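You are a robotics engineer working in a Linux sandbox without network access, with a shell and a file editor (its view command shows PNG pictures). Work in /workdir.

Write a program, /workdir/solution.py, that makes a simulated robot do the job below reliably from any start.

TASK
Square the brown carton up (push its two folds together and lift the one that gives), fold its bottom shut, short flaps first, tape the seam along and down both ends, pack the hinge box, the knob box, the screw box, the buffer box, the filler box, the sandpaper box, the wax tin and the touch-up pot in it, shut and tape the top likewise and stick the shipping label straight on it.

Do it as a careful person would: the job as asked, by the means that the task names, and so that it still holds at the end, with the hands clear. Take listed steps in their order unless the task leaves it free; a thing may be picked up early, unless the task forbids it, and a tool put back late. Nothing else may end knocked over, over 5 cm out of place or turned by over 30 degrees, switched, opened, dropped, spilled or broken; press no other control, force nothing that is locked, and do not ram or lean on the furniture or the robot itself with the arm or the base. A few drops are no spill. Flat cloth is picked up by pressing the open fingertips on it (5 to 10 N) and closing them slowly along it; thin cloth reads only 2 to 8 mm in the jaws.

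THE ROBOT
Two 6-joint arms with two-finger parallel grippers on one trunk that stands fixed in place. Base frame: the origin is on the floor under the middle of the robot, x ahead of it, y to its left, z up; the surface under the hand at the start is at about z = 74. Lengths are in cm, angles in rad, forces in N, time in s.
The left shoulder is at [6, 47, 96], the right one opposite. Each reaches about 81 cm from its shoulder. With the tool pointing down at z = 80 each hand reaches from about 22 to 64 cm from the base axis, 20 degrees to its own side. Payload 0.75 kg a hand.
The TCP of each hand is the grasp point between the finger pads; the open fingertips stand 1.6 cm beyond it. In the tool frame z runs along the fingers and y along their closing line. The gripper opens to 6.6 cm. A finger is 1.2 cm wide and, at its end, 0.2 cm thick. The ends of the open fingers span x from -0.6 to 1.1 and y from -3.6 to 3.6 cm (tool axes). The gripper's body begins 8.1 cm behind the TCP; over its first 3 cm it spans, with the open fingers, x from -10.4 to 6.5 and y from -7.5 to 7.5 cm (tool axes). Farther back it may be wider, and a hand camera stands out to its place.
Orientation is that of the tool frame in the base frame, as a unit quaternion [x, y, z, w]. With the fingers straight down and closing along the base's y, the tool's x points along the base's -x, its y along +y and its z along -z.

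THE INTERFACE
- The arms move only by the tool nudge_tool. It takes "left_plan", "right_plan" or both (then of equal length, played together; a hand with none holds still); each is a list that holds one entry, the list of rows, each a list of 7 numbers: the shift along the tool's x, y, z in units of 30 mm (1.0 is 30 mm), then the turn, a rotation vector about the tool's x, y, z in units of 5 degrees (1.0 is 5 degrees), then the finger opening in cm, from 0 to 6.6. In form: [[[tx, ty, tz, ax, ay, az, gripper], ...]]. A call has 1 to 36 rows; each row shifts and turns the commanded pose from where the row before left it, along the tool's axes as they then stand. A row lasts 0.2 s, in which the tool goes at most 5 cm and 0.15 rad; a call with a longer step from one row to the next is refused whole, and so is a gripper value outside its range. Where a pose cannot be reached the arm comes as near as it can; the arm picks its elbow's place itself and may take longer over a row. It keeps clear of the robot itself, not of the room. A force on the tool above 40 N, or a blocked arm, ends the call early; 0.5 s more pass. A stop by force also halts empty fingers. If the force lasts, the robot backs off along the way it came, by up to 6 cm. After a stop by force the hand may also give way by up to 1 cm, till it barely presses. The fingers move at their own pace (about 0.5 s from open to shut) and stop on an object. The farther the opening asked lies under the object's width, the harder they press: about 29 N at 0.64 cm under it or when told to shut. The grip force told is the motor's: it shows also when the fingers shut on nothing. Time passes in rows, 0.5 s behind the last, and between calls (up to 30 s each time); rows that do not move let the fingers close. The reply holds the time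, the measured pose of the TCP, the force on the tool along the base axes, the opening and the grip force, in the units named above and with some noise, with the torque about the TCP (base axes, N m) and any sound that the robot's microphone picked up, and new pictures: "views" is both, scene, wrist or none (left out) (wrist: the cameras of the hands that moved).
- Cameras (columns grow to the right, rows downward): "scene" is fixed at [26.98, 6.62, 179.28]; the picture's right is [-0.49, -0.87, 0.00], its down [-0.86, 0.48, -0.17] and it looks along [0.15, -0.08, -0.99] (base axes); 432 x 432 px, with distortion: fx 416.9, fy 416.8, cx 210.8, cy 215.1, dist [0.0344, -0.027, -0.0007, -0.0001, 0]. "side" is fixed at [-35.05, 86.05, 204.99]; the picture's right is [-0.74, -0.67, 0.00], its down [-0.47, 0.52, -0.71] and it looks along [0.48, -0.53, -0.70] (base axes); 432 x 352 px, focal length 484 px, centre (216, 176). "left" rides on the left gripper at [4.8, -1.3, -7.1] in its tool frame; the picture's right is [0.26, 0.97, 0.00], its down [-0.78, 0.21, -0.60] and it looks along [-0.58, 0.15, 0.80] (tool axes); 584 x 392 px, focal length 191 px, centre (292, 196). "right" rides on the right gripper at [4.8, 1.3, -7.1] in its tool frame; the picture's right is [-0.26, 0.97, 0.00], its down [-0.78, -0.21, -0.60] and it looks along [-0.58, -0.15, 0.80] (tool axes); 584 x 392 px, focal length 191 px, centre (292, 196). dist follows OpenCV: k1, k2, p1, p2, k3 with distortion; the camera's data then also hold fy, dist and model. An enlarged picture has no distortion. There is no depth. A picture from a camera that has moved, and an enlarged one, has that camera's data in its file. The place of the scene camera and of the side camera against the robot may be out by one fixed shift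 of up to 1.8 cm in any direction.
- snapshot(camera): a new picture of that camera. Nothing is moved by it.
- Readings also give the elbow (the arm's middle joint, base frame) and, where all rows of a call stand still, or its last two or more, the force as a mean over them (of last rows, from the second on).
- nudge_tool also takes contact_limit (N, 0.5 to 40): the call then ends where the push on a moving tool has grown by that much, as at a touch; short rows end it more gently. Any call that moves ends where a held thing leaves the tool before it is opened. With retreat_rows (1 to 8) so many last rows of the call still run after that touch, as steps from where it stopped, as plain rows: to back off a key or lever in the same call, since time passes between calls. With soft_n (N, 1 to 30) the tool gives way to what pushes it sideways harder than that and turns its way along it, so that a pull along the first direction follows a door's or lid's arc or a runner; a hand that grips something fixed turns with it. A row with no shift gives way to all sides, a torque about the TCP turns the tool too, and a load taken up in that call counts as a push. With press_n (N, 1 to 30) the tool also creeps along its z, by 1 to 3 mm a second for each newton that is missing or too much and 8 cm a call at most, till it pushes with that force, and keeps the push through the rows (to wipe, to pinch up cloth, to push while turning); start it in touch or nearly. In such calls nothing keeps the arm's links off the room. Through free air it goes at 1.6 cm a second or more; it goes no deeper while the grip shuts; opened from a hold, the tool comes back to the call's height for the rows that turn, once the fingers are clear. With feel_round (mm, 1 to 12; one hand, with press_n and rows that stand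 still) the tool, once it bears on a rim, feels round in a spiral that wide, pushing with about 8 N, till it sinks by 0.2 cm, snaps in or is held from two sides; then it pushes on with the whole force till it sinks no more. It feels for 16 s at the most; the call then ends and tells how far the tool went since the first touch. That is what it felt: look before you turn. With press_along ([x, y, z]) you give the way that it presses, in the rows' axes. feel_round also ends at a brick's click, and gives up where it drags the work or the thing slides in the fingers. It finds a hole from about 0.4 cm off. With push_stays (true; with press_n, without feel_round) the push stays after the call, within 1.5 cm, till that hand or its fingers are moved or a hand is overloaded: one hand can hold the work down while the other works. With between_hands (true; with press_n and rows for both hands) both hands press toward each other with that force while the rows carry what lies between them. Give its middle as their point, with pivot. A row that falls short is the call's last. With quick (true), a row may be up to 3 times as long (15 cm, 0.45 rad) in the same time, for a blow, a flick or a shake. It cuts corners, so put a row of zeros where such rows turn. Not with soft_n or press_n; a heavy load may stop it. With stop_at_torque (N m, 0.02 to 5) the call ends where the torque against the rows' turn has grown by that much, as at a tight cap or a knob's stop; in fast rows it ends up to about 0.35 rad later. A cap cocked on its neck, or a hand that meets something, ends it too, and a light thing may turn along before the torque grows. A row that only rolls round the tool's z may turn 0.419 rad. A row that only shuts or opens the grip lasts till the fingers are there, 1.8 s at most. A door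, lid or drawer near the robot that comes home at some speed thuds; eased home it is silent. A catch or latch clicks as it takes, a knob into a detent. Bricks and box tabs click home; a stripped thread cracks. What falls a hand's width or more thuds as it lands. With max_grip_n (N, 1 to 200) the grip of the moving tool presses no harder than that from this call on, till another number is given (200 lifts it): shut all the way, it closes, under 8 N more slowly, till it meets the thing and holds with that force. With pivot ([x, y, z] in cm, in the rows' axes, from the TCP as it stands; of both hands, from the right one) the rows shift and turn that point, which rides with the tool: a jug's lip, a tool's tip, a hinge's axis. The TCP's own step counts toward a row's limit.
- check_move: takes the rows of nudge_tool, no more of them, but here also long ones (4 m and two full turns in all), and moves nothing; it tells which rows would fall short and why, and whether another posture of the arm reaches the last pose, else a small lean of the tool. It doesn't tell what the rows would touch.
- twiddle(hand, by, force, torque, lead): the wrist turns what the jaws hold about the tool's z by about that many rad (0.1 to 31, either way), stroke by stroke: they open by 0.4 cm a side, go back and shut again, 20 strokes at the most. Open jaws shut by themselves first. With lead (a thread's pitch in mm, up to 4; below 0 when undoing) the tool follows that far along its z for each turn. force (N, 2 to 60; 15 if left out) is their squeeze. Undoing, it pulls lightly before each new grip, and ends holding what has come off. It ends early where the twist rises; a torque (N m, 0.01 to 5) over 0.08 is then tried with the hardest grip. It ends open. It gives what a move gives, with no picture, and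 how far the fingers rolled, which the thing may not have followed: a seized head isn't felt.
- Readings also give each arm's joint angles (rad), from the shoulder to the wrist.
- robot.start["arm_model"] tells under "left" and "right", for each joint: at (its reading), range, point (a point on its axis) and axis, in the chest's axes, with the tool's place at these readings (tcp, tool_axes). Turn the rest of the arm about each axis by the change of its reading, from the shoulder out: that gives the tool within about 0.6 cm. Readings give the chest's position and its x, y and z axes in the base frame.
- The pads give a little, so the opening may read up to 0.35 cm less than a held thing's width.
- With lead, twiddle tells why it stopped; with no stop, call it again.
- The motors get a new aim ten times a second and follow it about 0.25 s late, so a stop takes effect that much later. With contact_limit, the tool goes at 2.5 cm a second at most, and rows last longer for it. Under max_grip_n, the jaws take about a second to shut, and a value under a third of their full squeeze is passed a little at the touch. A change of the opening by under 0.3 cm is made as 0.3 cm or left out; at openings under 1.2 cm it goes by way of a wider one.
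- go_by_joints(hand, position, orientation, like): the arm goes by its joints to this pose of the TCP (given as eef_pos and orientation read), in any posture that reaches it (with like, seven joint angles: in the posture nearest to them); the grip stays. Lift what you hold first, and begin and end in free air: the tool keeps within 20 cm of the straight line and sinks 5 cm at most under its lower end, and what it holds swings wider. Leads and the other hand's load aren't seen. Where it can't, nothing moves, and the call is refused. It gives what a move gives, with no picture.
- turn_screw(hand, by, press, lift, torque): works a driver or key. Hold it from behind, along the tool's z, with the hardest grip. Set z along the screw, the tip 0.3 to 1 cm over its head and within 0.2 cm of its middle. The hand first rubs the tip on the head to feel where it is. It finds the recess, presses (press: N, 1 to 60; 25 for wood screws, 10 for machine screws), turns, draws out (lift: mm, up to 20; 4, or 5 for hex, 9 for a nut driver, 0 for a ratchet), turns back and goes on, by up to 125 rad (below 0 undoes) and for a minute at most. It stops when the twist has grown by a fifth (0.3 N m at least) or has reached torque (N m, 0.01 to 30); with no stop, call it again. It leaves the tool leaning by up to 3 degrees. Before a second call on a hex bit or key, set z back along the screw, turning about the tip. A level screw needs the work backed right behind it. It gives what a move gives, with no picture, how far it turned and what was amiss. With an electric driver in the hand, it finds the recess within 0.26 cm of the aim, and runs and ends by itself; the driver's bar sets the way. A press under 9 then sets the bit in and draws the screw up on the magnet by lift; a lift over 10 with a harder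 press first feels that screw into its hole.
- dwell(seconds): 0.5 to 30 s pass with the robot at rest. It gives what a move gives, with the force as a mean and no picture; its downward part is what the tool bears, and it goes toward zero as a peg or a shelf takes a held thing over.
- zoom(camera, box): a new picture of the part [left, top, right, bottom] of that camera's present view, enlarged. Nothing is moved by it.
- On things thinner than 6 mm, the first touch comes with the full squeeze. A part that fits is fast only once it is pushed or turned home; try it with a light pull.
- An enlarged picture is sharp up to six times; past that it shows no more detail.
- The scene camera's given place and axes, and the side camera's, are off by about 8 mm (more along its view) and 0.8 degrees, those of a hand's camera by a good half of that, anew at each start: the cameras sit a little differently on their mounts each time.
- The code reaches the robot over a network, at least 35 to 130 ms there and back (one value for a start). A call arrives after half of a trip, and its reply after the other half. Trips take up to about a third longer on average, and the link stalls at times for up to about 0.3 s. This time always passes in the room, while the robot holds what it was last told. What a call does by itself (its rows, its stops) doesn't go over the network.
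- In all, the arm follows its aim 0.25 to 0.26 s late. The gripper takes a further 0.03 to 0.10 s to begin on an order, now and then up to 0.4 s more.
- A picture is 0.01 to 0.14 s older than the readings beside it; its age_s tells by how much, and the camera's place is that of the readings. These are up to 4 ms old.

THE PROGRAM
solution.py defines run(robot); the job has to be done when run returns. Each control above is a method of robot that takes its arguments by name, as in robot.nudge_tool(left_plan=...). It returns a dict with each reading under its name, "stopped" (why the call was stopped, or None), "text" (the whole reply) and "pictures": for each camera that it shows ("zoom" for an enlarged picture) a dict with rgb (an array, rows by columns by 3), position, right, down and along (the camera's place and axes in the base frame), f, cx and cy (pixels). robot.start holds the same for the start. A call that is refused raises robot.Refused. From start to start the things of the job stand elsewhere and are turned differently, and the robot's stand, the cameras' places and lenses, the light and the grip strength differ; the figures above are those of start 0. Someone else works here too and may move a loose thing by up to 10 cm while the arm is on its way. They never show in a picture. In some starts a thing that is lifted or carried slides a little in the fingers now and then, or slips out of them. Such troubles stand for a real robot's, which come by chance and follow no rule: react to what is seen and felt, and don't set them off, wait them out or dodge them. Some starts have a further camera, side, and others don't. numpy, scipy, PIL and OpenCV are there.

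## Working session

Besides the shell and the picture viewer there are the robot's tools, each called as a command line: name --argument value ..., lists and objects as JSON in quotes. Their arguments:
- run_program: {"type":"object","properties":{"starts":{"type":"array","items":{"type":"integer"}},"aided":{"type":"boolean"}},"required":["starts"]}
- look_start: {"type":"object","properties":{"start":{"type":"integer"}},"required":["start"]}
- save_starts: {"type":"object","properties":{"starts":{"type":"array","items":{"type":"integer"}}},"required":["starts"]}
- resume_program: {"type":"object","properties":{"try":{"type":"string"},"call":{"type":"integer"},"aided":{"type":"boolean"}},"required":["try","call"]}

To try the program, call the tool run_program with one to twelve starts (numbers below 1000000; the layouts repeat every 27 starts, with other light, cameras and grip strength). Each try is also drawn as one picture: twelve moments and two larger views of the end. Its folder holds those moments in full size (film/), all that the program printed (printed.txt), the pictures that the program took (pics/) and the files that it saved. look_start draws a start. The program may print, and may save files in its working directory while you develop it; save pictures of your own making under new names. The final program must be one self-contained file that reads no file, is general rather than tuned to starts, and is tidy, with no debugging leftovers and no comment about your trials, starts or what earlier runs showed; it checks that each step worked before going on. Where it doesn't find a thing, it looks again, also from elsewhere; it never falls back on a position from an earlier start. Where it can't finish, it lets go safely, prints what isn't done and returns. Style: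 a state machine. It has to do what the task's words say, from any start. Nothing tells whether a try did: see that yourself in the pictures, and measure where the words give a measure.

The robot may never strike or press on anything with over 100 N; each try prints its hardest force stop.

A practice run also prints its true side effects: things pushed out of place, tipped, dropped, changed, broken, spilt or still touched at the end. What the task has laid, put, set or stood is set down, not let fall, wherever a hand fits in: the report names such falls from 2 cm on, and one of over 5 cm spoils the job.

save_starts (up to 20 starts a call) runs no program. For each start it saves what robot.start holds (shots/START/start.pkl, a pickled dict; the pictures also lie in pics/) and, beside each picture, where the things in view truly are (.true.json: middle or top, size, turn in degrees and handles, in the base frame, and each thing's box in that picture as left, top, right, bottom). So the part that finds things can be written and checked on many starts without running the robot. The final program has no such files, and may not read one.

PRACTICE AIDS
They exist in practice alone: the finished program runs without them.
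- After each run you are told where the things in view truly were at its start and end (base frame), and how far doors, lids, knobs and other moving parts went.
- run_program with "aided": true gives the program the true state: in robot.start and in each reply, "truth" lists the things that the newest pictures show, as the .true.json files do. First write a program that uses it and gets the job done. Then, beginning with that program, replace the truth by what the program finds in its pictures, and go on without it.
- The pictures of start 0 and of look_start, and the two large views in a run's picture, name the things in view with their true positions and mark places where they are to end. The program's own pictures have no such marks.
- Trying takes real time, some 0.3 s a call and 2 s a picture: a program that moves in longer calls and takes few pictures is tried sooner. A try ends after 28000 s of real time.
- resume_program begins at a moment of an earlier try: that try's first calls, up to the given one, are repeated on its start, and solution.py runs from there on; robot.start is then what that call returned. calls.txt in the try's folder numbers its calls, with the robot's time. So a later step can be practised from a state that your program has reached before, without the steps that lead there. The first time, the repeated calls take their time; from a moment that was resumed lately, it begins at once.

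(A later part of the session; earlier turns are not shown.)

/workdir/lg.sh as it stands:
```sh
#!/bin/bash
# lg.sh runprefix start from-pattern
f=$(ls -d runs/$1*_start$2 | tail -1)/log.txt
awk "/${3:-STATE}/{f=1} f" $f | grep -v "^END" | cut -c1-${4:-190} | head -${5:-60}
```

```bash
cd /workdir; for k in 29 38 31 47 33 43 44 34; do echo == $k; grep -E "plan_squaring" runs/088_start$k/log.txt | sed -n 'x;$p' >/dev/null; awk '/STATE open_up/{n++} n==1' runs/088_start$k/log.txt | grep -E "PLAN plan_sq|bend:|gives:.*l .* r |CARTON|TROUBLE" | tail -n +7 | head -9 | cut -c1-170; done
```

```text
== 29
105 190 gives:1917 l [40.1 8.1 73.8] e[0.9 1.6 -0.1] F[-9 26 11] g0.0 r [38. -32.9 74.4] e[0.2 -1.3 -0.3] F[-9 -25 10] g0.0
106 194 gives:1920 l [40.3 8.3 73.8] e[1. 0.9 0.1] F[8 2 -3] g0.0 r [38. -30.7 82.5] e[0.2 -0.8 -0. ] F[-1 -12 -2] g0.0
107 198 bend:1939 l [40. 3. 74.3] e[1. 1. -0.4] F[-6 17 3] g0.0 r [38.4 -21.8 91.2] e[0.2 -0.5 0.6] F[-8 -11 11] g0.0
108 200 bend:1940 r [38.2 -21.6 90.7] e[0.1 -0.3 0.1] F[-3 -5 2] g4.0
109 201 bend:1941 l [39.2 6.1 83.8] e[0. 0.1 0.1] F[6 -5 -3] g0.0
111 208 bend:1943 r [38.7 -7.7 85.8] e[0.1 0.3 1.3] F[-6 -7 9] g4.0
113 219 bend:1946 r [37.7 -24.9 95.1] e[-0.3 -0.1 -0.4] F[0 0 -6] g4.0
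  CARTON assess lying 4 m0.62 [37.6 -15.7 1.9] err [0.8 -1. -0.2] yaw -1 tilt 0 wall [79.7]/81 flaps [-0.0, 0.0, 0.9, 0.2] / [0. 0. 0. 0.] 0.3s
  CARTON assess lying 8 m0.75 [37.2 -15.9 3.3] err [0.3 -0.5 -0.2] yaw 0 tilt 0 wall [79.7]/79 flaps [-0.0, 0.0, None, 0.2] / [0. 0. 0. 0.] 3.5s
== 38
39 85 gives:1917 l [38.3 16.6 73.8] e[0.8 1.5 -0.3] F[-8 23 10] g0.0 r [35.7 -24.3 74.6] e[0.4 -1.2 -0.2] F[-11 -26 11] g0.0
40 89 gives:1920 l [38.3 16.7 73.8] e[0.7 0.8 -0.1] F[8 3 0] g0.0 r [35.7 -22.2 82.5] e[0.3 -0.8 -0.1] F[-2 -13 0] g0.0
41 93 bend:1939 l [37.7 5.6 74.4] e[0.8 1.1 -0.5] F[-3 14 2] g0.0 r [35.7 -19. 91.2] e[0.1 -0.2 0.6] F[5 -2 6] g0.0
42 95 bend:1940 r [35.7 -19.1 91.2] e[0.1 -0.3 0.6] F[4 -2 2] g4.0
43 96 bend:1941 l [37.2 8.6 84. ] e[0.1 0.1 0.1] F[5 -5 -4] g0.0
45 103 bend:1943 r [36.5 -5.6 85. ] e[0.1 -0.1 0.4] F[-6 -8 1] g4.0
47 114 bend:1946 r [35.2 -22.1 95.4] e[-0.2 0.1 -0.1] F[-2 0 -4] g4.0
  CARTON assess lying 4 m0.86 [37.4 8.6 -5.8] err [0.2 0.5 -0.2] yaw -1 tilt 0 wall [38.0]/38 flaps [0.0, 0.0, None, 0.1] / [0. 0. 0. 0.] 0.3s
  PLAN plan_squaring -34.09 slide [0. 0.] shift 6 x 0 stop (14, 36, 15) fork (22, 0) 0.6s
== 31
57 111 gives:1917 l [39.2 1.8 74.2] e[1. 1.5 0. ] F[-9 27 12] g0.0 r [36.8 -39.3 74.8] e[0.1 -1.4 -0. ] F[-4 -25 7] g0.0
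58 114 gives:1920 l [39.3 1.8 74.2] e[1.1 0.7 0.2] F[8 4 -1] g0.0 r [37.1 -37.1 82.7] e[0.3 -0.9 0.1] F[-1 -11 0] g0.0
59 119 bend:1939 l [39. -0.5 74.6] e[0.9 0.8 -0.4] F[-5 17 3] g0.0 r [37.6 -25. 91.3] e[0.4 -0.4 0.7] F[-7 -12 12] g0.0
60 120 bend:1940 r [37.6 -24.8 90.7] e[0.4 -0.3 0.1] F[-2 -5 3] g3.9
61 122 bend:1941 l [37.8 2.6 83.6] e[-0.4 -0.1 -0.4] F[5 -4 -4] g0.0
63 129 bend:1943 r [37.7 -11.4 84.7] e[0. -0.1 0.1] F[-5 -5 0] g4.0
65 140 bend:1946 r [36.9 -28.1 95.3] e[-0.1 -0. -0.2] F[1 1 -4] g4.0
  CARTON assess lying 4 m0.72 [41.7 -12.3 8.2] err [-0. -0.1 -2.4] yaw 0 tilt 11 wall [33.8]/26 flaps [1.1, 0.0, 0.6, 0.0] / [0. 0. 0. 0.] 0.2s
  PLAN plan_squaring -4.38 slide [0. 0.] shift 9 x 0 stop (14, 36, 0) fork (22, 0) 0.8s
== 47
71 154 gives:1917 l [45.1 10.8 74.1] e[1.4 1.8 -0.3] F[-4 22 7] g0.0 r [33.1 -28.7 74.4] e[0. -0.9 -0.3] F[-14 -23 9] g0.0
72 158 gives:1920 l [45.5 11.5 74. ] e[1.6 1.7 -0.2] F[10 12 4] g0.0 r [33.5 -27.1 82. ] e[-0. -0.9 -0.5] F[-8 -21 -2] g0.0
73 160 gives:1923 l [45.5 11. 74. ] e[1.8 2.1 -0.4] F[-1 19 4] g0.0 r [32.8 -28.2 74.8] e[-0.3 -0.5 -0.3] F[-2 -13 2] g0.0
74 162 gives:1924 l [44.6 11.8 74.5] e[-0. -0.3 0. ] F[8 -5 -5] g0.0 r [31.9 -30.3 74.6] e[-0.2 0.5 -0.1] F[5 2 -5] g0.0
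75 163 gives:1914 l [44.5 11.5 74.3] e[0. -0.3 0.1] F[-6 4 3] g0.0 r [32.4 -30. 75. ] e[0.2 0.5 0. ] F[-1 0 -4] g0.0
76 163 gives:1914 l [44.5 11. 74.2] e[0.1 -0.4 -0.1] F[-7 5 2] g0.0 r [32.5 -29.8 74.9] e[0.1 0.3 -0. ] F[-3 -2 -1] g0.0
77 164 gives:1914 l [44.4 10.7 74.2] e[0.1 -0.4 -0.1] F[-7 4 3] g0.0 r [32.8 -29.5 75.1] e[0.4 0.4 0.1] F[-4 -1 3] g0.0
78 165 gives:1914 l [44.4 10.6 74.1] e[0.1 -0.2 -0.1] F[-4 4 2] g0.0 r [32.9 -29.2 75. ] e[0.4 0.4 0.2] F[-4 -2 4] g0.0
79 166 gives:1914 l [44.5 10.6 74.2] e[0.3 0.1 -0.2] F[-4 5 3] g0.0 r [33. -29. 74.9] e[0.4 0.3 0.1] F[-5 -5 4] g0.0
== 33
52 106 gives:1917 l [44.5 14. 74.1] e[0.5 1.4 -0.1] F[-9 20 10] g0.0 r [44. -26.8 74.7] e[0.8 -1.1 0.3] F[-7 -16 7] g0.0
53 110 gives:1920 l [44.4 14. 74.2] e[0.5 0.7 0.1] F[8 0 -3] g0.0 r [43.6 -24.6 82.5] e[0.4 -0.6 -0. ] F[-1 -6 -3] g0.0
54 114 bend:1939 l [44.3 2.8 74.5] e[0.5 0.8 -0.5] F[-6 9 2] g0.0 r [43.5 -21.4 91.3] e[0.2 -0.1 0.7] F[4 1 3] g0.0
55 117 bend:1940 r [43.7 -21.8 91.2] e[0.4 -0.5 0.7] F[-1 -4 0] g3.9
56 119 bend:1941 l [43.9 6.3 84. ] e[0.1 0.3 -0. ] F[7 -4 -4] g0.0
58 126 bend:1943 r [43.6 -8.1 84.8] e[0. 0. 0.2] F[-8 -7 -1] g4.0
60 136 bend:1946 r [43.2 -24.8 95.3] e[-0. 0.1 -0.2] F[0 0 -4] g4.0
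  CARTON assess lying 4 m0.79 [44.2 -7.1 13.1] err [0.1 0.4 -2. ] yaw 0 tilt 9 wall [29.3]/25 flaps [0.8, 0.0, 1.2, 0.0] / [0. 0. 0. 0.] 0.2s
  PLAN plan_squaring -4.54 slide [0. 0.] shift 9 x 0 stop (14, 36, 0) fork (22, 0) 0.7s
== 43
53 98 gives:1917 l [41.9 18.3 73.9] e[0.9 1.8 -0. ] F[-7 21 7] g0.0 r [39.2 -22.6 74.6] e[0.6 -1. -0.2] F[-9 -21 8] g0.0
54 101 gives:1920 l [42. 18.3 74. ] e[0.9 0.9 0.2] F[10 4 1] g0.0 r [39. -20.4 82.8] e[0.3 -0.4 0.3] F[-2 -9 -2] g0.0
55 106 bend:1939 l [41.1 4.2 74.4] e[0.9 1.2 -0.4] F[-5 14 2] g0.0 r [39.1 -20.4 91.3] e[0.4 -0.1 0.7] F[4 -3 6] g0.0
56 107 bend:1940 r [38.8 -20.6 91.2] e[0.1 -0.3 0.6] F[3 -2 2] g4.0
57 109 bend:1941 l [40.7 7.2 83.9] e[0.3 0.2 0.2] F[6 -5 -4] g0.0
59 116 bend:1943 r [39.7 -6.8 84.7] e[0.2 0.2 0.2] F[-6 -7 0] g4.0
61 126 bend:1946 r [38.5 -23.6 95.5] e[0. 0.1 0.1] F[-1 0 -5] g4.0
  CARTON assess lying 4 m0.74 [43.3 -5.5 -3.4] err [0.5 -0.8 -1.9] yaw -1 tilt 8 wall [35.8]/36 flaps [1.0, -0.3, 1.4, 0.0] / [0. 0. 0. 0.] 0.2s
  PLAN plan_squaring -0.20 slide [0. 0.] shift 9 x -2.5 stop (14, 36, 0) fork (22, 0) 0.6s
== 44
== 34
26 57 gives:1917 l [35.6 12.8 74.1] e[0.4 1.2 -0.1] F[-14 25 17] g0.0 r [42.7 -27.5 74.8] e[0.8 -1.4 0. ] F[-4 -18 7] g0.0
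27 61 gives:1920 l [35.5 12.9 74. ] e[0.4 0.5 0. ] F[4 1 -2] g0.0 r [41.9 -25.4 82.5] e[0.4 -1. -0. ] F[2 -8 -2] g0.0
28 66 bend:1939 l [37.7 1.9 74.5] e[0.6 0.7 -0.5] F[-5 12 3] g0.0 r [41.6 -22. 91.3] e[0.5 -0.2 0.7] F[7 -2 5] g0.0
29 67 bend:1940 r [41.4 -22.3 91. ] e[0.3 -0.5 0.5] F[6 -2 0] g3.9
30 69 bend:1941 l [36.7 5.5 83.7] e[0.3 0.3 -0.3] F[4 -3 -6] g0.0
32 76 bend:1943 r [38.9 -8.8 84.7] e[0.1 -0.1 0.2] F[-5 -6 0] g4.0
34 86 bend:1946 r [41.8 -25.4 95.3] e[0.2 -0.2 -0.1] F[1 0 -3] g4.0
  CARTON assess lying 4 m0.77 [43.9 -5.9 5.5] err [0.1 -0.5 -2.1] yaw -1 tilt 9 wall [36.8]/32 flaps [1.2, 0.1, 0.4, 0.0] / [0. 0. 0. 0.] 0.2s
  PLAN plan_squaring -13.64 slide [0. 0.] shift 9 x 0 stop (27, 40, 0) fork (22, 12) 0.8s
```

```bash
cd /workdir; cat > tp.sh <<'E'
#!/bin/bash
# tp.sh run start : compact tape passes
awk '/^STATE tape/{printf "\n@%s ",$3} /  TAPE/{gsub(/[\[\]]/,""); k=$2","$3; if($5!=a){printf "(a%s) ",$5;a=$5}; printf "%s%s%s ",($2<-11.6||$2>11.55||$3<-0.3?"w" $3:$2),$6,(/RIP/?"*":"")} /heard: snap/&&!/NOTE/{printf "SNAP "} /heard: rip, snap/&&!/NOTE/{printf "SNAP "} /^TROUBLE/{printf "TROUBLE "} END{print ""}' $(ls -d runs/$1*_start$2|tail -1)/log.txt | sed 's/d-0.6/_/g; s/d-0.8/^/g; s/d0\.\([0-9]\)/:\1/g; s/d1\.\([0-9]\)/:1\1/g'
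E
chmod +x tp.sh; ./tp.sh 088 29; ./tp.sh 088 44 | head -4 | cut -c1-2200
```

```text
TROUBLE TROUBLE 
@188 w-4.1_ w-4.1:1 w-4.1:6* w-3.1:9 w-2.1:9* w-1.1:9* -11.4_ -11.4:1 -11.4:6 -11.4:11 -11.4:16* w-0.5:19 w-0.5:19* w-0.5:19 w-0.5:19* w-0.5:19 w-0.5:19* w-0.5:19 w-0.5:19* w-0.5:19 w-0.5:19* w-0.5:19 w-0.5:19* w-0.5:19 w-0.5:19* w-0.5:19 w-0.5:19* w-0.5:19 w-0.5:19* w-0.5:19 w-0.5:19* w-0.5:19 w-0.5:19* w-0.7_ w-0.7:1 w-0.7:6 w-0.7:11* w-1.7:14 w-2.7:14 w-3.7:14* w-4.5:14 w-4.5_ w-4.2_ w-4.2:1 w-4.2:6 w-4.2:11 w-4.2:16 w-4.2^ (a1.2) w-4.2_ w-4.2:1 w-4.2:6 w-4.2:11 w-4.2:16 w-4.2^ (a-1.2) w-4.2_ w-4.2:1 w-4.2:6 w-4.2:11 w-4.2:16 w-4.2^ (a0.0) w-4.5_ w-4.5:1 w-4.5:6 w-4.5:11 w-4.5:16 w-4.5^ (a2.2) w-4.5_ w-4.5:1 w-4.5:6 w-4.5:11 w-4.5:16 w-4.5^ (a-2.2) w-4.5_ w-4.5:1 w-4.5:6 w-4.5:11 w-4.5:16 w-4.5^ (a0.0) w-4.:7 SNAP 
@313 w-4.1_ w-4.1:1 w-4.1:6* w-3.1:9 w-2.1:9* w-1.1:9* -11.4_ -11.4:1 -11.4:6 -11.4:11* -10.4:14* -9.4:14 -8.4:14* -7.4:14 -6.4:14* -5.4:14 -4.4:14 -3.4:14* -2.4:14 -1.4:14* -0.4:14 0.6:14 1.6:14 2.6:14* 3.6:14 4.6:14* 5.6:14 6.6:14* 7.6:14 8.6:14 9.6:14 10.6:14 10.6_ 9.1_ 9.1:1 9.1:6* 9.6:9 10.6:9 11.5:9 11.5_ 11.1_ 11.1:1 11.1:6 11.1:11 11.1:16* w-0.7_ w-0.7:1 w-0.7:6 w-0.7:11* w-1.7:14 w-2.7:14 w-3.7:14* w-4.5:14 w-4.5_ w-4.2_ w-4.2:1 w-4.2:6 w-4.2:11 w-4.2:16 w-4.2^ (a1.2) w-4.2_ w-4.2:1 w-4.2:6 w-4.2:11 w-4.2:16 w-4.2^ (a-1.2) w-4.2_ w-4.2:1 w-4.2:6 w-4.2:11 w-4.2:16 w-4.2^ (a0.0) w-4.5_ w-4.5:1 w-4.5:6 w-4.5:11 w-4.5:16 w-4.5^ (a2.2) w-4.5_ w-4.5:1 w-4.5:6 w-4.5:11 w-4.5:16 w-4.5^ (a-2.2) w-4.5_ w-4.5:1 w-4.5:6 w-4.5:11 w-4.5:16 w-4.5^ (a0.0) w-4.:7 SNAP 
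@641 w-4.1_ w-4.1:1 w-4.1:6* SNAP w-3.1:9* w-2.1:9* -11.4_ -11.4:1* -10.4:8* -9.4:8 -8.4:8 -7.4:8* -6.4:8 -5.4:8* -4.4:8 -3.4:8* -2.4:8 -1.4:8* -0.4:8 0.6:8* 1.6:8 2.6:8* 3.6:8 4.6:8* 5.6:8 6.6:8* 7.6:8 8.6:8* 9.6:8 10.6:8 11.5:8 11.5_ 11.1_ 11.1:1 11.1:6* w-0.7_ w-0.7:1 w-0.7:6* w-1.7:9 w-2.7:9 w-3.7:9* SNAP w-4.5:9* w-4.:7 SNAP 
TROUBLE TROUBLE 
@179 w-4.1_ w-4.1:1 w-4.1:6 w-4.1:11 w-4.1:16 w-4.1^ (a1.2) w-4.1_ w-4.1:1 w-4.1:6 w-4.1:11 w-4.1:16 w-4.1^ (a-1.2) w-4.1_ w-4.1:1 w-4.1:6 w-4.1:11 w-4.1:16 w-4.1^ (a0.0) w-2.6_ w-2.6:1 w-2.6:6 w-2.6:11 w-2.6:16* w-3.1:19 w-2.1:19 w-1.1:19* w-0.5:19 w-0.5_* w-0.8_ w-0.8:1 w-0.8:6 w-0.8:11 w-0.8:16* -11.4_ -11.4:1* -10.4:8 -9.4:8 -8.4:8 -7.4:8 -7.4_ -8.9_ -8.9:1* -8.4:8 -7.4:8 -6.4:8* -5.4:8 -4.4:8* -3.4:8* -2.4:8 -1.4:8* -0.4:8 0.6:8 1.6:8* 2.6:8 3.6:8* 4.6:8 5.6:8* 6.6:8 7.6:8* 8.6:8 9.6:8* 10.6:8 11.5:8 11.5_* 11.2_ 11.2:1 11.2:6 11.2:11 11.2:16 11.2^* (a1.2) 11.2_ 11.2:1 11.2:6 11.2:11 11.2:16 11.2^* (a-1.2) 11.2_ 11.2:1 11.2:6 11.2:11 11.2:16 11.2^ (a0.0) 11.5_ 11.5:1 11.5:6 11.5:11 11.5:16 11.5^ (a2.2) 11.5_ 11.5:1 11.5:6 11.5:11 11.5:16 11.5^ (a-2.2) 11.5_ 11.5:1 11.5:6 11.5:11 11.5:16 11.5^ (a0.0) w-0.7_ w-0.7:1 w-0.7:6 w-0.7:11 SNAP w-0.7:16 w-0.7^ (a1.2) w-0.7_ w-0.7:1 w-0.7:6 w-0.7:11 w-0.7:16 w-0.7^ (a-1.2) w-0.7_ w-0.7:1 w-0.7:6 w-0.7:11 w-0.7:16 w-0.7^ (a0.0) w-2.2_ w-2.2:1 w-2.2:6 w-2.2:11 w-2.2:16 w-2.2^ (a2.2) w-1.4_ w-1.4:1 w-1.4:6 w-1.4:11 w-1.4:16 w-1.4^ (a-2.2) w-1.4_ w-1.4:1 w-1.4:6 w-1.4:11 w-1.4:16 w-1.4^ (a0.0) w-4.:7 
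@359 w-4.1_ w-4.1:1 w-4.1:6 w-4.1:11* w-3.1:14 w-2.1:14* w-1.1:14 w-0.5:14* -11.4_ -11.4:1* -10.4:8 -9.4:8 -8.4:8 -7.4:8* -6.4:8 -5.4:8 -4.4:8* -3.4:8* -2.4:8 -1.4:8* -0.4:8 0.6:8* 1.6:8 2.6:8* 3.6:8 4.6:8* 5.6:8 6.6:8* 7.6:8 8.6:8* 9.6:8 10.6:8* 11.5:8 11.5_ 11.2_ 11.2:1 11.2:6 11.2:11 11.2:16 11.2^ (a1.2) 11.2_ 11.2:1 11.2:6 11.2:11 11.2:16 11.2^ (a-1.2) 11.2_ 11.2:1 11.2:6 11.2:11 11.2:16 11.2^ (a0.0) 11.5_ 11.5:1 11.5:6 11.5:11 11.5:16 11.5^ (a2.2) 11.5_ 11.5:1 11.5:6 11.5:11 11.5:16 11.5^ (a-2.2) 11.5_ 11.5:1 11.5:6 11.5:11 11.5:16 11.5^ (a0.0) w-0.7_ w-0.7:1 w-0.7:6 w-0.7:11 w-0.7:16 w-0.7^ (a1.2) w-0.7_ w-0.7:1 w-0.7:6 w-0.7:11 w-0.7:16 w-0.7^ (a-1.2) w-0.7_ w-0.7:1 w-0.7:6 w-0.7:11 w-0.7:16 w-0.7^ (a0.0) w-2.2_ w-2.2:1 w-2.2:6 w-2.2:11 w-2.2:16 w-2.2^ (a2.2) w-1.4_ w-1.4:1 w-1.4:6 w-1.4:11 w-1.4:16* w-1.7:19 SNAP w-2.7:19 w-3.7:19 w-4.5:19 w-4.5_ w-3.2_ w-3.2:1 w-3.2:6 w-3.2:11 w-3.2:16 w-3.2^ (a3.4) w-3.2_ w-3.2:1 w-3.2:6 w-3.2:11 w-3.2:16 w-3.2^ (a1.0) w-3.2_ w-3.2:1 w-3.2:6 w-3.2:11 w-3.2:16 w-3.2^ (a2.2) w-4.5_ w-4.5:1 w-4.5:6 w-4.5:11 w-4.5:16 w-4.5^ (a4.4) w-3.9_ w-3.9:1 w-3.9:6 w-3.9:11 w-3.9:16 w-3.9^ (a0.0) w-3.9_ w-3.9:1 w-3.9:6 w-3.9:11 w-3.9:16 w-3.9^ (a2.2) w-4.:7 
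@544 (a0.0) w-4.1_ w-4.1:1 w-4.1:6 w-4.1:11* w-3.1:14 w-2.1:14* w-1.1:14 w-0.5:14 w-0.5_ w-0.8_ w-0.8:1 w-0.8:6 w-0.8:11* -11.4_* -10.4:8 -9.4:8* -8.4:8* -7.4:8 -6.4:8* -5.4:8 -4.4:8* -3.4:8 -2.4:8* -1.4:8 -0.4:8* 0.6:8 1.6:8* 2.6:8 3.6:8* 4.6:8 5.6:8* 6.6:8 7.6:8 8.6:8* 9.6:8 10.6:8* w-0.7_ w-0.7:1 w-0.7:6 w-0.7:11 w-0.7:16* w-1.7:19 w-2.7:19 w-3.7:19 w-4.5:19 w-4.5_ w-3.2_ w-3.2:1 w-3.2:6 w-3.2:11 w-3.2:16 w-3.2^ (a1.2) w-3.2_ w-3.2:1 w-3.2:6 w-3.2:11 w-3.2:16 w-3.2^ (a-1.2) w-3.2_ w-3.2:1 w-3.2:6 w-3.2:11 w-3.2:16 w-3.2^ (a0.0) w-4.5_ w-4.5:1 w-4.5:6 w-4.5:11 w-4.5:16 w-4.5^ (a2.2) w-3.9_ w-3.9:1 w-3.9:6 w-3.9:11 w-3.9:16 w-3.9^ (a-2.2) w-3.9_ w-3.9:1 w-3.9:6 w-3.9:11 SNAP w-3.9:16 w-3.9^ (a0.0) w-4.:7 
```

```bash
cd /workdir; grep -E "^(2[2-9]|3[0-5]) " runs/088_start29/log.txt | cut -c1-150; grep -E "^(6[12]|7[89]|9[4-7]) " runs/088_start44/log.txt | cut -c1-150; grep -h -A1 "open_up:1899" runs/088_*/log.txt | grep 1900 | cut -c1-140 | head -12; ./lg.sh 088 29 "STATE take_label" 130 50
```

```text
22 54 settle:386 l [37. 14. 81.1] e[-0.1 0.1 -0.2] F[5 -6 -3] g6.6
24 56 pick:1857 l [36.9 13.9 75.2] e[-0.2 0.1 -0.1] F[1 -2 2] g6.6
25 58 pick:1859 l [37. 13.9 75.2] e[-0.2 0.1 -0.1] F[2 -2 9] g4.7
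26 59 pick:1865 l [37.1 13.7 81.5] e[-0. -0.1 0.2] F[0 0 -5] g4.7
27 64 put_down:1875 l [58.6 31.3 81.1] e[-0.1 -0.1 -0.2] F[-11 3 -1] g4.7
28 66 put_down:1877 l [59.5 31.7 77.4] e[0. 0. 0.] F[-5 2 0] g2.5 stopped in row 5 (left hand): the force on the tool passed its limit at 40 N (the re
30 67 unhand:2310 r [27.9 -33.4 109.8] e[-0.1 -0.4 -0.2] F[-2 0 -1] g6.6
31 69 draw_back:1583 l [59.7 31.4 85.2] e[0.3 -0.2 0.8] F[-1 0 -4] g0.0
32 73 put_down:1875 l [37.4 13.7 81.6] e[0.2 -0.1 0.3] F[6 -7 -2] g0.0
33 74 settle:386 l [36.7 13.8 81.2] e[-0.4 -0. -0.1] F[-1 2 1] g0.0
34 75 settle:386 l [37.1 13.7 81.3] e[-0. -0.1 0. ] F[-4 4 1] g0.0
35 76 put_down:1877 l [37.2 13.7 75.4] e[0.1 -0. -0. ] F[1 0 3] g0.0
61 113 open_up:1899 l [34.7 0.2 76.1] e[-0.1 0.2 0.1] F[-2 2 3] g0.0 r [31.5 -43.8 76. ] e[-0.2 0.2 -0. ] F[-2 0 3] g0.0
62 116 open_up:1900 l [35.1 -0.3 73.9] e[0. 0. 0.] F[1 0 0] g0.0 r [31.9 -43.7 74. ] e[0. 0. 0.] F[-1 1 1] g0.0 stopped in row 6 (right hand): the for
78 144 open_up:1899 l [34.7 1.2 76.1] e[0.1 -0.1 0.1] F[-4 5 2] g0.0 r [31.9 -42.6 76. ] e[0.2 0.1 -0. ] F[3 -1 3] g0.0
79 146 open_up:1900 l [34.8 1.1 74. ] e[0. 0. 0.] F[2 -1 0] g0.0 r [32.3 -42.7 74. ] e[0. 0. 0.] F[-1 0 2] g0.0 stopped in row 6 (right hand): the for
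96 176 open_up:1899 l [33.9 3.3 75.8] e[-0.2 0.4 -0.2] F[0 0 2] g0.0 r [33.1 -41.4 76.4] e[0.7 -0.2 0.4] F[-4 1 3] g0.0
97 178 open_up:1900 l [34.1 2.8 74. ] e[-0. -0. 0.6] F[-7 12 14] g0.0 r [33.2 -41.5 73.9] e[0.9 -0.3 0.5] F[-10 -4 20] g0.0
99 185 open_up:1900 l [39.7 9.3 73.9] e[0.4 -0.2 0.5] F[-7 7 8] g0.0 r [37.7 -34.4 73.8] e[0.1 0.2 0.4] F[-14 -8 23] g0.0
51 105 open_up:1900 l [38.7 2.9 74.1] e[0.4 -0.3 0.7] F[-6 7 9] g0.0 r [36.7 -40.6 74. ] e[0.2 0.2 0.6] F[-15 -6 26] g0.0
46 100 open_up:1900 l [43.9 15.5 73.9] e[-0.1 0. 0.5] F[-11 9 12] g0.0 r [43.7 -28.3 73.9] e[0.5 0.4 0.5] F[-6 -3 6] g0.0
116 269 open_up:1900 l [33. 12.2 73.8] e[0.3 0. 0.4] F[-7 10 14] g0.0 r [43.5 -30.4 73.9] e[0.2 0.3 0.5] F[-11 -6 16] g0.0
186 434 open_up:1900 l [34.5 20.9 73.9] e[0.3 0.1 0.5] F[-11 10 18] g0.0 r [50.6 -20. 73.9] e[0.1 0.2 0.5] F[-11 -6 9] g0.0
20 52 open_up:1900 l [35.1 14.3 73.9] e[0.4 -0.2 0.5] F[-10 12 17] g0.0 r [42.5 -29.1 73.9] e[0.2 -0.1 0.5] F[-9 -6 15] g0.0
33 79 open_up:1900 l [37.7 18.1 73.8] e[0.1 0.1 0.4] F[-13 11 16] g0.0 r [35. -25.8 74. ] e[-0.2 0.2 0.6] F[-16 -14 25] g0.0
47 92 open_up:1900 l [41.5 19.5 73.9] e[0.3 0.1 0.5] F[-9 6 12] g0.0 r [38.9 -24.1 74. ] e[0.4 0.4 0.6] F[-10 -9 18] g0.0
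62 116 open_up:1900 l [35.1 -0.3 73.9] e[0. 0. 0.] F[1 0 0] g0.0 r [31.9 -43.7 74. ] e[0. 0. 0.] F[-1 1 1] g0.0 stopped in row 6 (right hand
79 146 open_up:1900 l [34.8 1.1 74. ] e[0. 0. 0.] F[2 -1 0] g0.0 r [32.3 -42.7 74. ] e[0. 0. 0.] F[-1 0 2] g0.0 stopped in row 6 (right hand
97 178 open_up:1900 l [34.1 2.8 74. ] e[-0. -0. 0.6] F[-7 12 14] g0.0 r [33.2 -41.5 73.9] e[0.9 -0.3 0.5] F[-10 -4 20] g0.0
65 149 open_up:1900 l [44.6 11.4 74. ] e[0.1 -0.3 0.6] F[-12 10 15] g0.0 r [32.7 -30.1 73.9] e[0.5 0.4 0.5] F[-16 -11 27] g0.0
STATE take_label 718 t 1309
719 1313 park:1568 l [27.5 32.8 109.9] e[-0.5 -0.1 -0.1] F[0 -1 -4] g6.6
720 1317 take_label:2233 r [59.5 -26.2 91.6] e[-0.1 0.6 0.7] F[-6 -5 0] g6.6
  SEE shipping label True m0.99 moved 0.3 err [-0.4 -0.4] 0
  PLAN plan_label 1.78 (10, 15, -1) 0.2s
722 1321 take_label:2239 r [57.7 -28.2 87.4] e[0.2 0.7 -0.1] F[4 1 -3] g2.6
723 1322 take_label:2240 r [57.8 -28.2 81.8] e[0.3 0.8 0.3] F[-4 -1 3] g2.6
724 1323 settle:386 r [57.2 -29.2 81. ] e[-0.3 -0.2 -0.5] F[2 0 1] g2.6
725 1324 settle:386 r [57.3 -28.9 81.2] e[-0.2 0.1 -0.2] F[1 1 -4] g2.6
726 1325 settle:386 r [57.3 -29.1 81.2] e[-0.2 -0.1 -0.3] F[-1 0 -5] g2.6
727 1326 take_label:2242 r [61.1 -28. 81.9] e[0.2 0.4 0.4] F[-5 -2 3] g2.6
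728 1328 take_label:2243 r [61.2 -27.9 81.9] e[0.3 0.4 0.4] F[-7 -4 7] g0.0
729 1329 take_label:2244 r [60.9 -28.4 82.6] e[0. -0. -0.4] F[5 3 -6] g0.0
730 1332 take_label:2245 r [56.9 -28.6 92.9] e[-0.1 0.5 -0.6] F[5 2 -4] g0.0
STATE lay_label 730 t 1332
731 1335 lay_label:2259 r [36.1 -3. 96.5] e[-0.3 0.3 0. ] F[-3 -9 1] g0.0
732 1336 settle:386 r [36.5 -3.6 96.7] e[0.1 -0.2 0.2] F[-3 -10 0] g0.0
733 1337 settle:386 r [36.6 -3.5 96.7] e[0.2 -0.1 0.2] F[-2 -10 0] g0.0
734 1338 settle:386 r [36.4 -3.4 96.5] e[0. -0. -0.] F[-1 -9 1] g0.0
736 1340 lay_label:2263 r [36.4 -3.4 88.4] e[0. -0. -0.4] F[-1 -6 1] g0.0
737 1342 lay_label:2264 r [35.2 -2.4 85.4] e[-0.2 0.3 0.4] F[-1 8 4] g0.0
738 1344 lay_label:2266 r [35.2 -2.6 85.2] e[-0.2 0. -0.4] F[3 9 -3] g1.4
739 1345 lay_label:2267 r [33.5 -1.3 85.5] e[-0.3 0.2 -0.1] F[-1 -10 1] g1.4
740 1347 lay_label:2268 r [32.5 -0.2 90.9] e[-0.1 0.3 -0.6] F[0 0 -3] g1.4
STATE press_label 740 t 1347
741 1350 find_laid_label:2291 l [41.4 4.9 97.9] e[0.4 0.3 0.5] F[-6 5 -2] g6.6
743 1352 park:1568 l [27.6 32.7 110. ] e[-0.3 -0.3 0. ] F[5 -4 3] g6.6
745 1362 press_label:2277 r [34.8 -3. 89.1] e[-0.2 -0.3 -0.4] F[4 7 -1] g2.6
746 1364 press_label:2279 r [35.2 -2.8 86.2] e[0.1 -0.2 0.2] F[1 2 2] g2.6
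747 1365 press_label:2280 r [35.3 -2.7 84.3] e[0.2 -0.1 0.9] F[-3 -5 16] g2.6
748 1366 press_label:2281 r [35.1 -3. 85.6] e[0.1 -0.4 -0.4] F[0 0 -4] g2.6
749 1368 press_label:2279 r [38.2 -5. 85.8] e[-0.1 -0.1 -0.2] F[-3 -2 -3] g2.6
750 1369 press_label:2280 r [38.4 -5. 84.3] e[0.1 -0. 0.9] F[0 0 19] g2.6
751 1370 press_label:2281 r [38.3 -5.2 85.5] e[-0. -0.2 -0.5] F[0 -1 -4] g2.6
752 1371 press_label:2279 r [41.3 -7.2 86.1] e[-0.2 0.1 0.1] F[-7 -8 0] g2.6
753 1373 press_label:2280 r [41.6 -7.2 84.3] e[0.1 0.1 0.9] F[-1 0 19] g2.6
754 1374 press_label:2281 r [41.4 -7.5 85.5] e[-0.2 -0.2 -0.5] F[-1 0 -4] g2.6
755 1376 press_label:2282 r [41.5 -7.4 92.1] e[0. -0.1 -0.4] F[-1 0 -4] g2.6
756 1379 find_laid_label:2291 l [27.1 -4.3 96.2] e[0.3 0.3 -0.4] F[-1 10 0] g6.6
STATE finish 757 t 1379
758 1382 park:1568 r [28.1 -33. 109.9] e[0.1 -0. -0.1] F[4 3 3] g6.6
759 1386 park:1568 l [27.6 32.8 110.1] e[-0.4 -0.2 0.1] F[5 -4 3] g6.6
```

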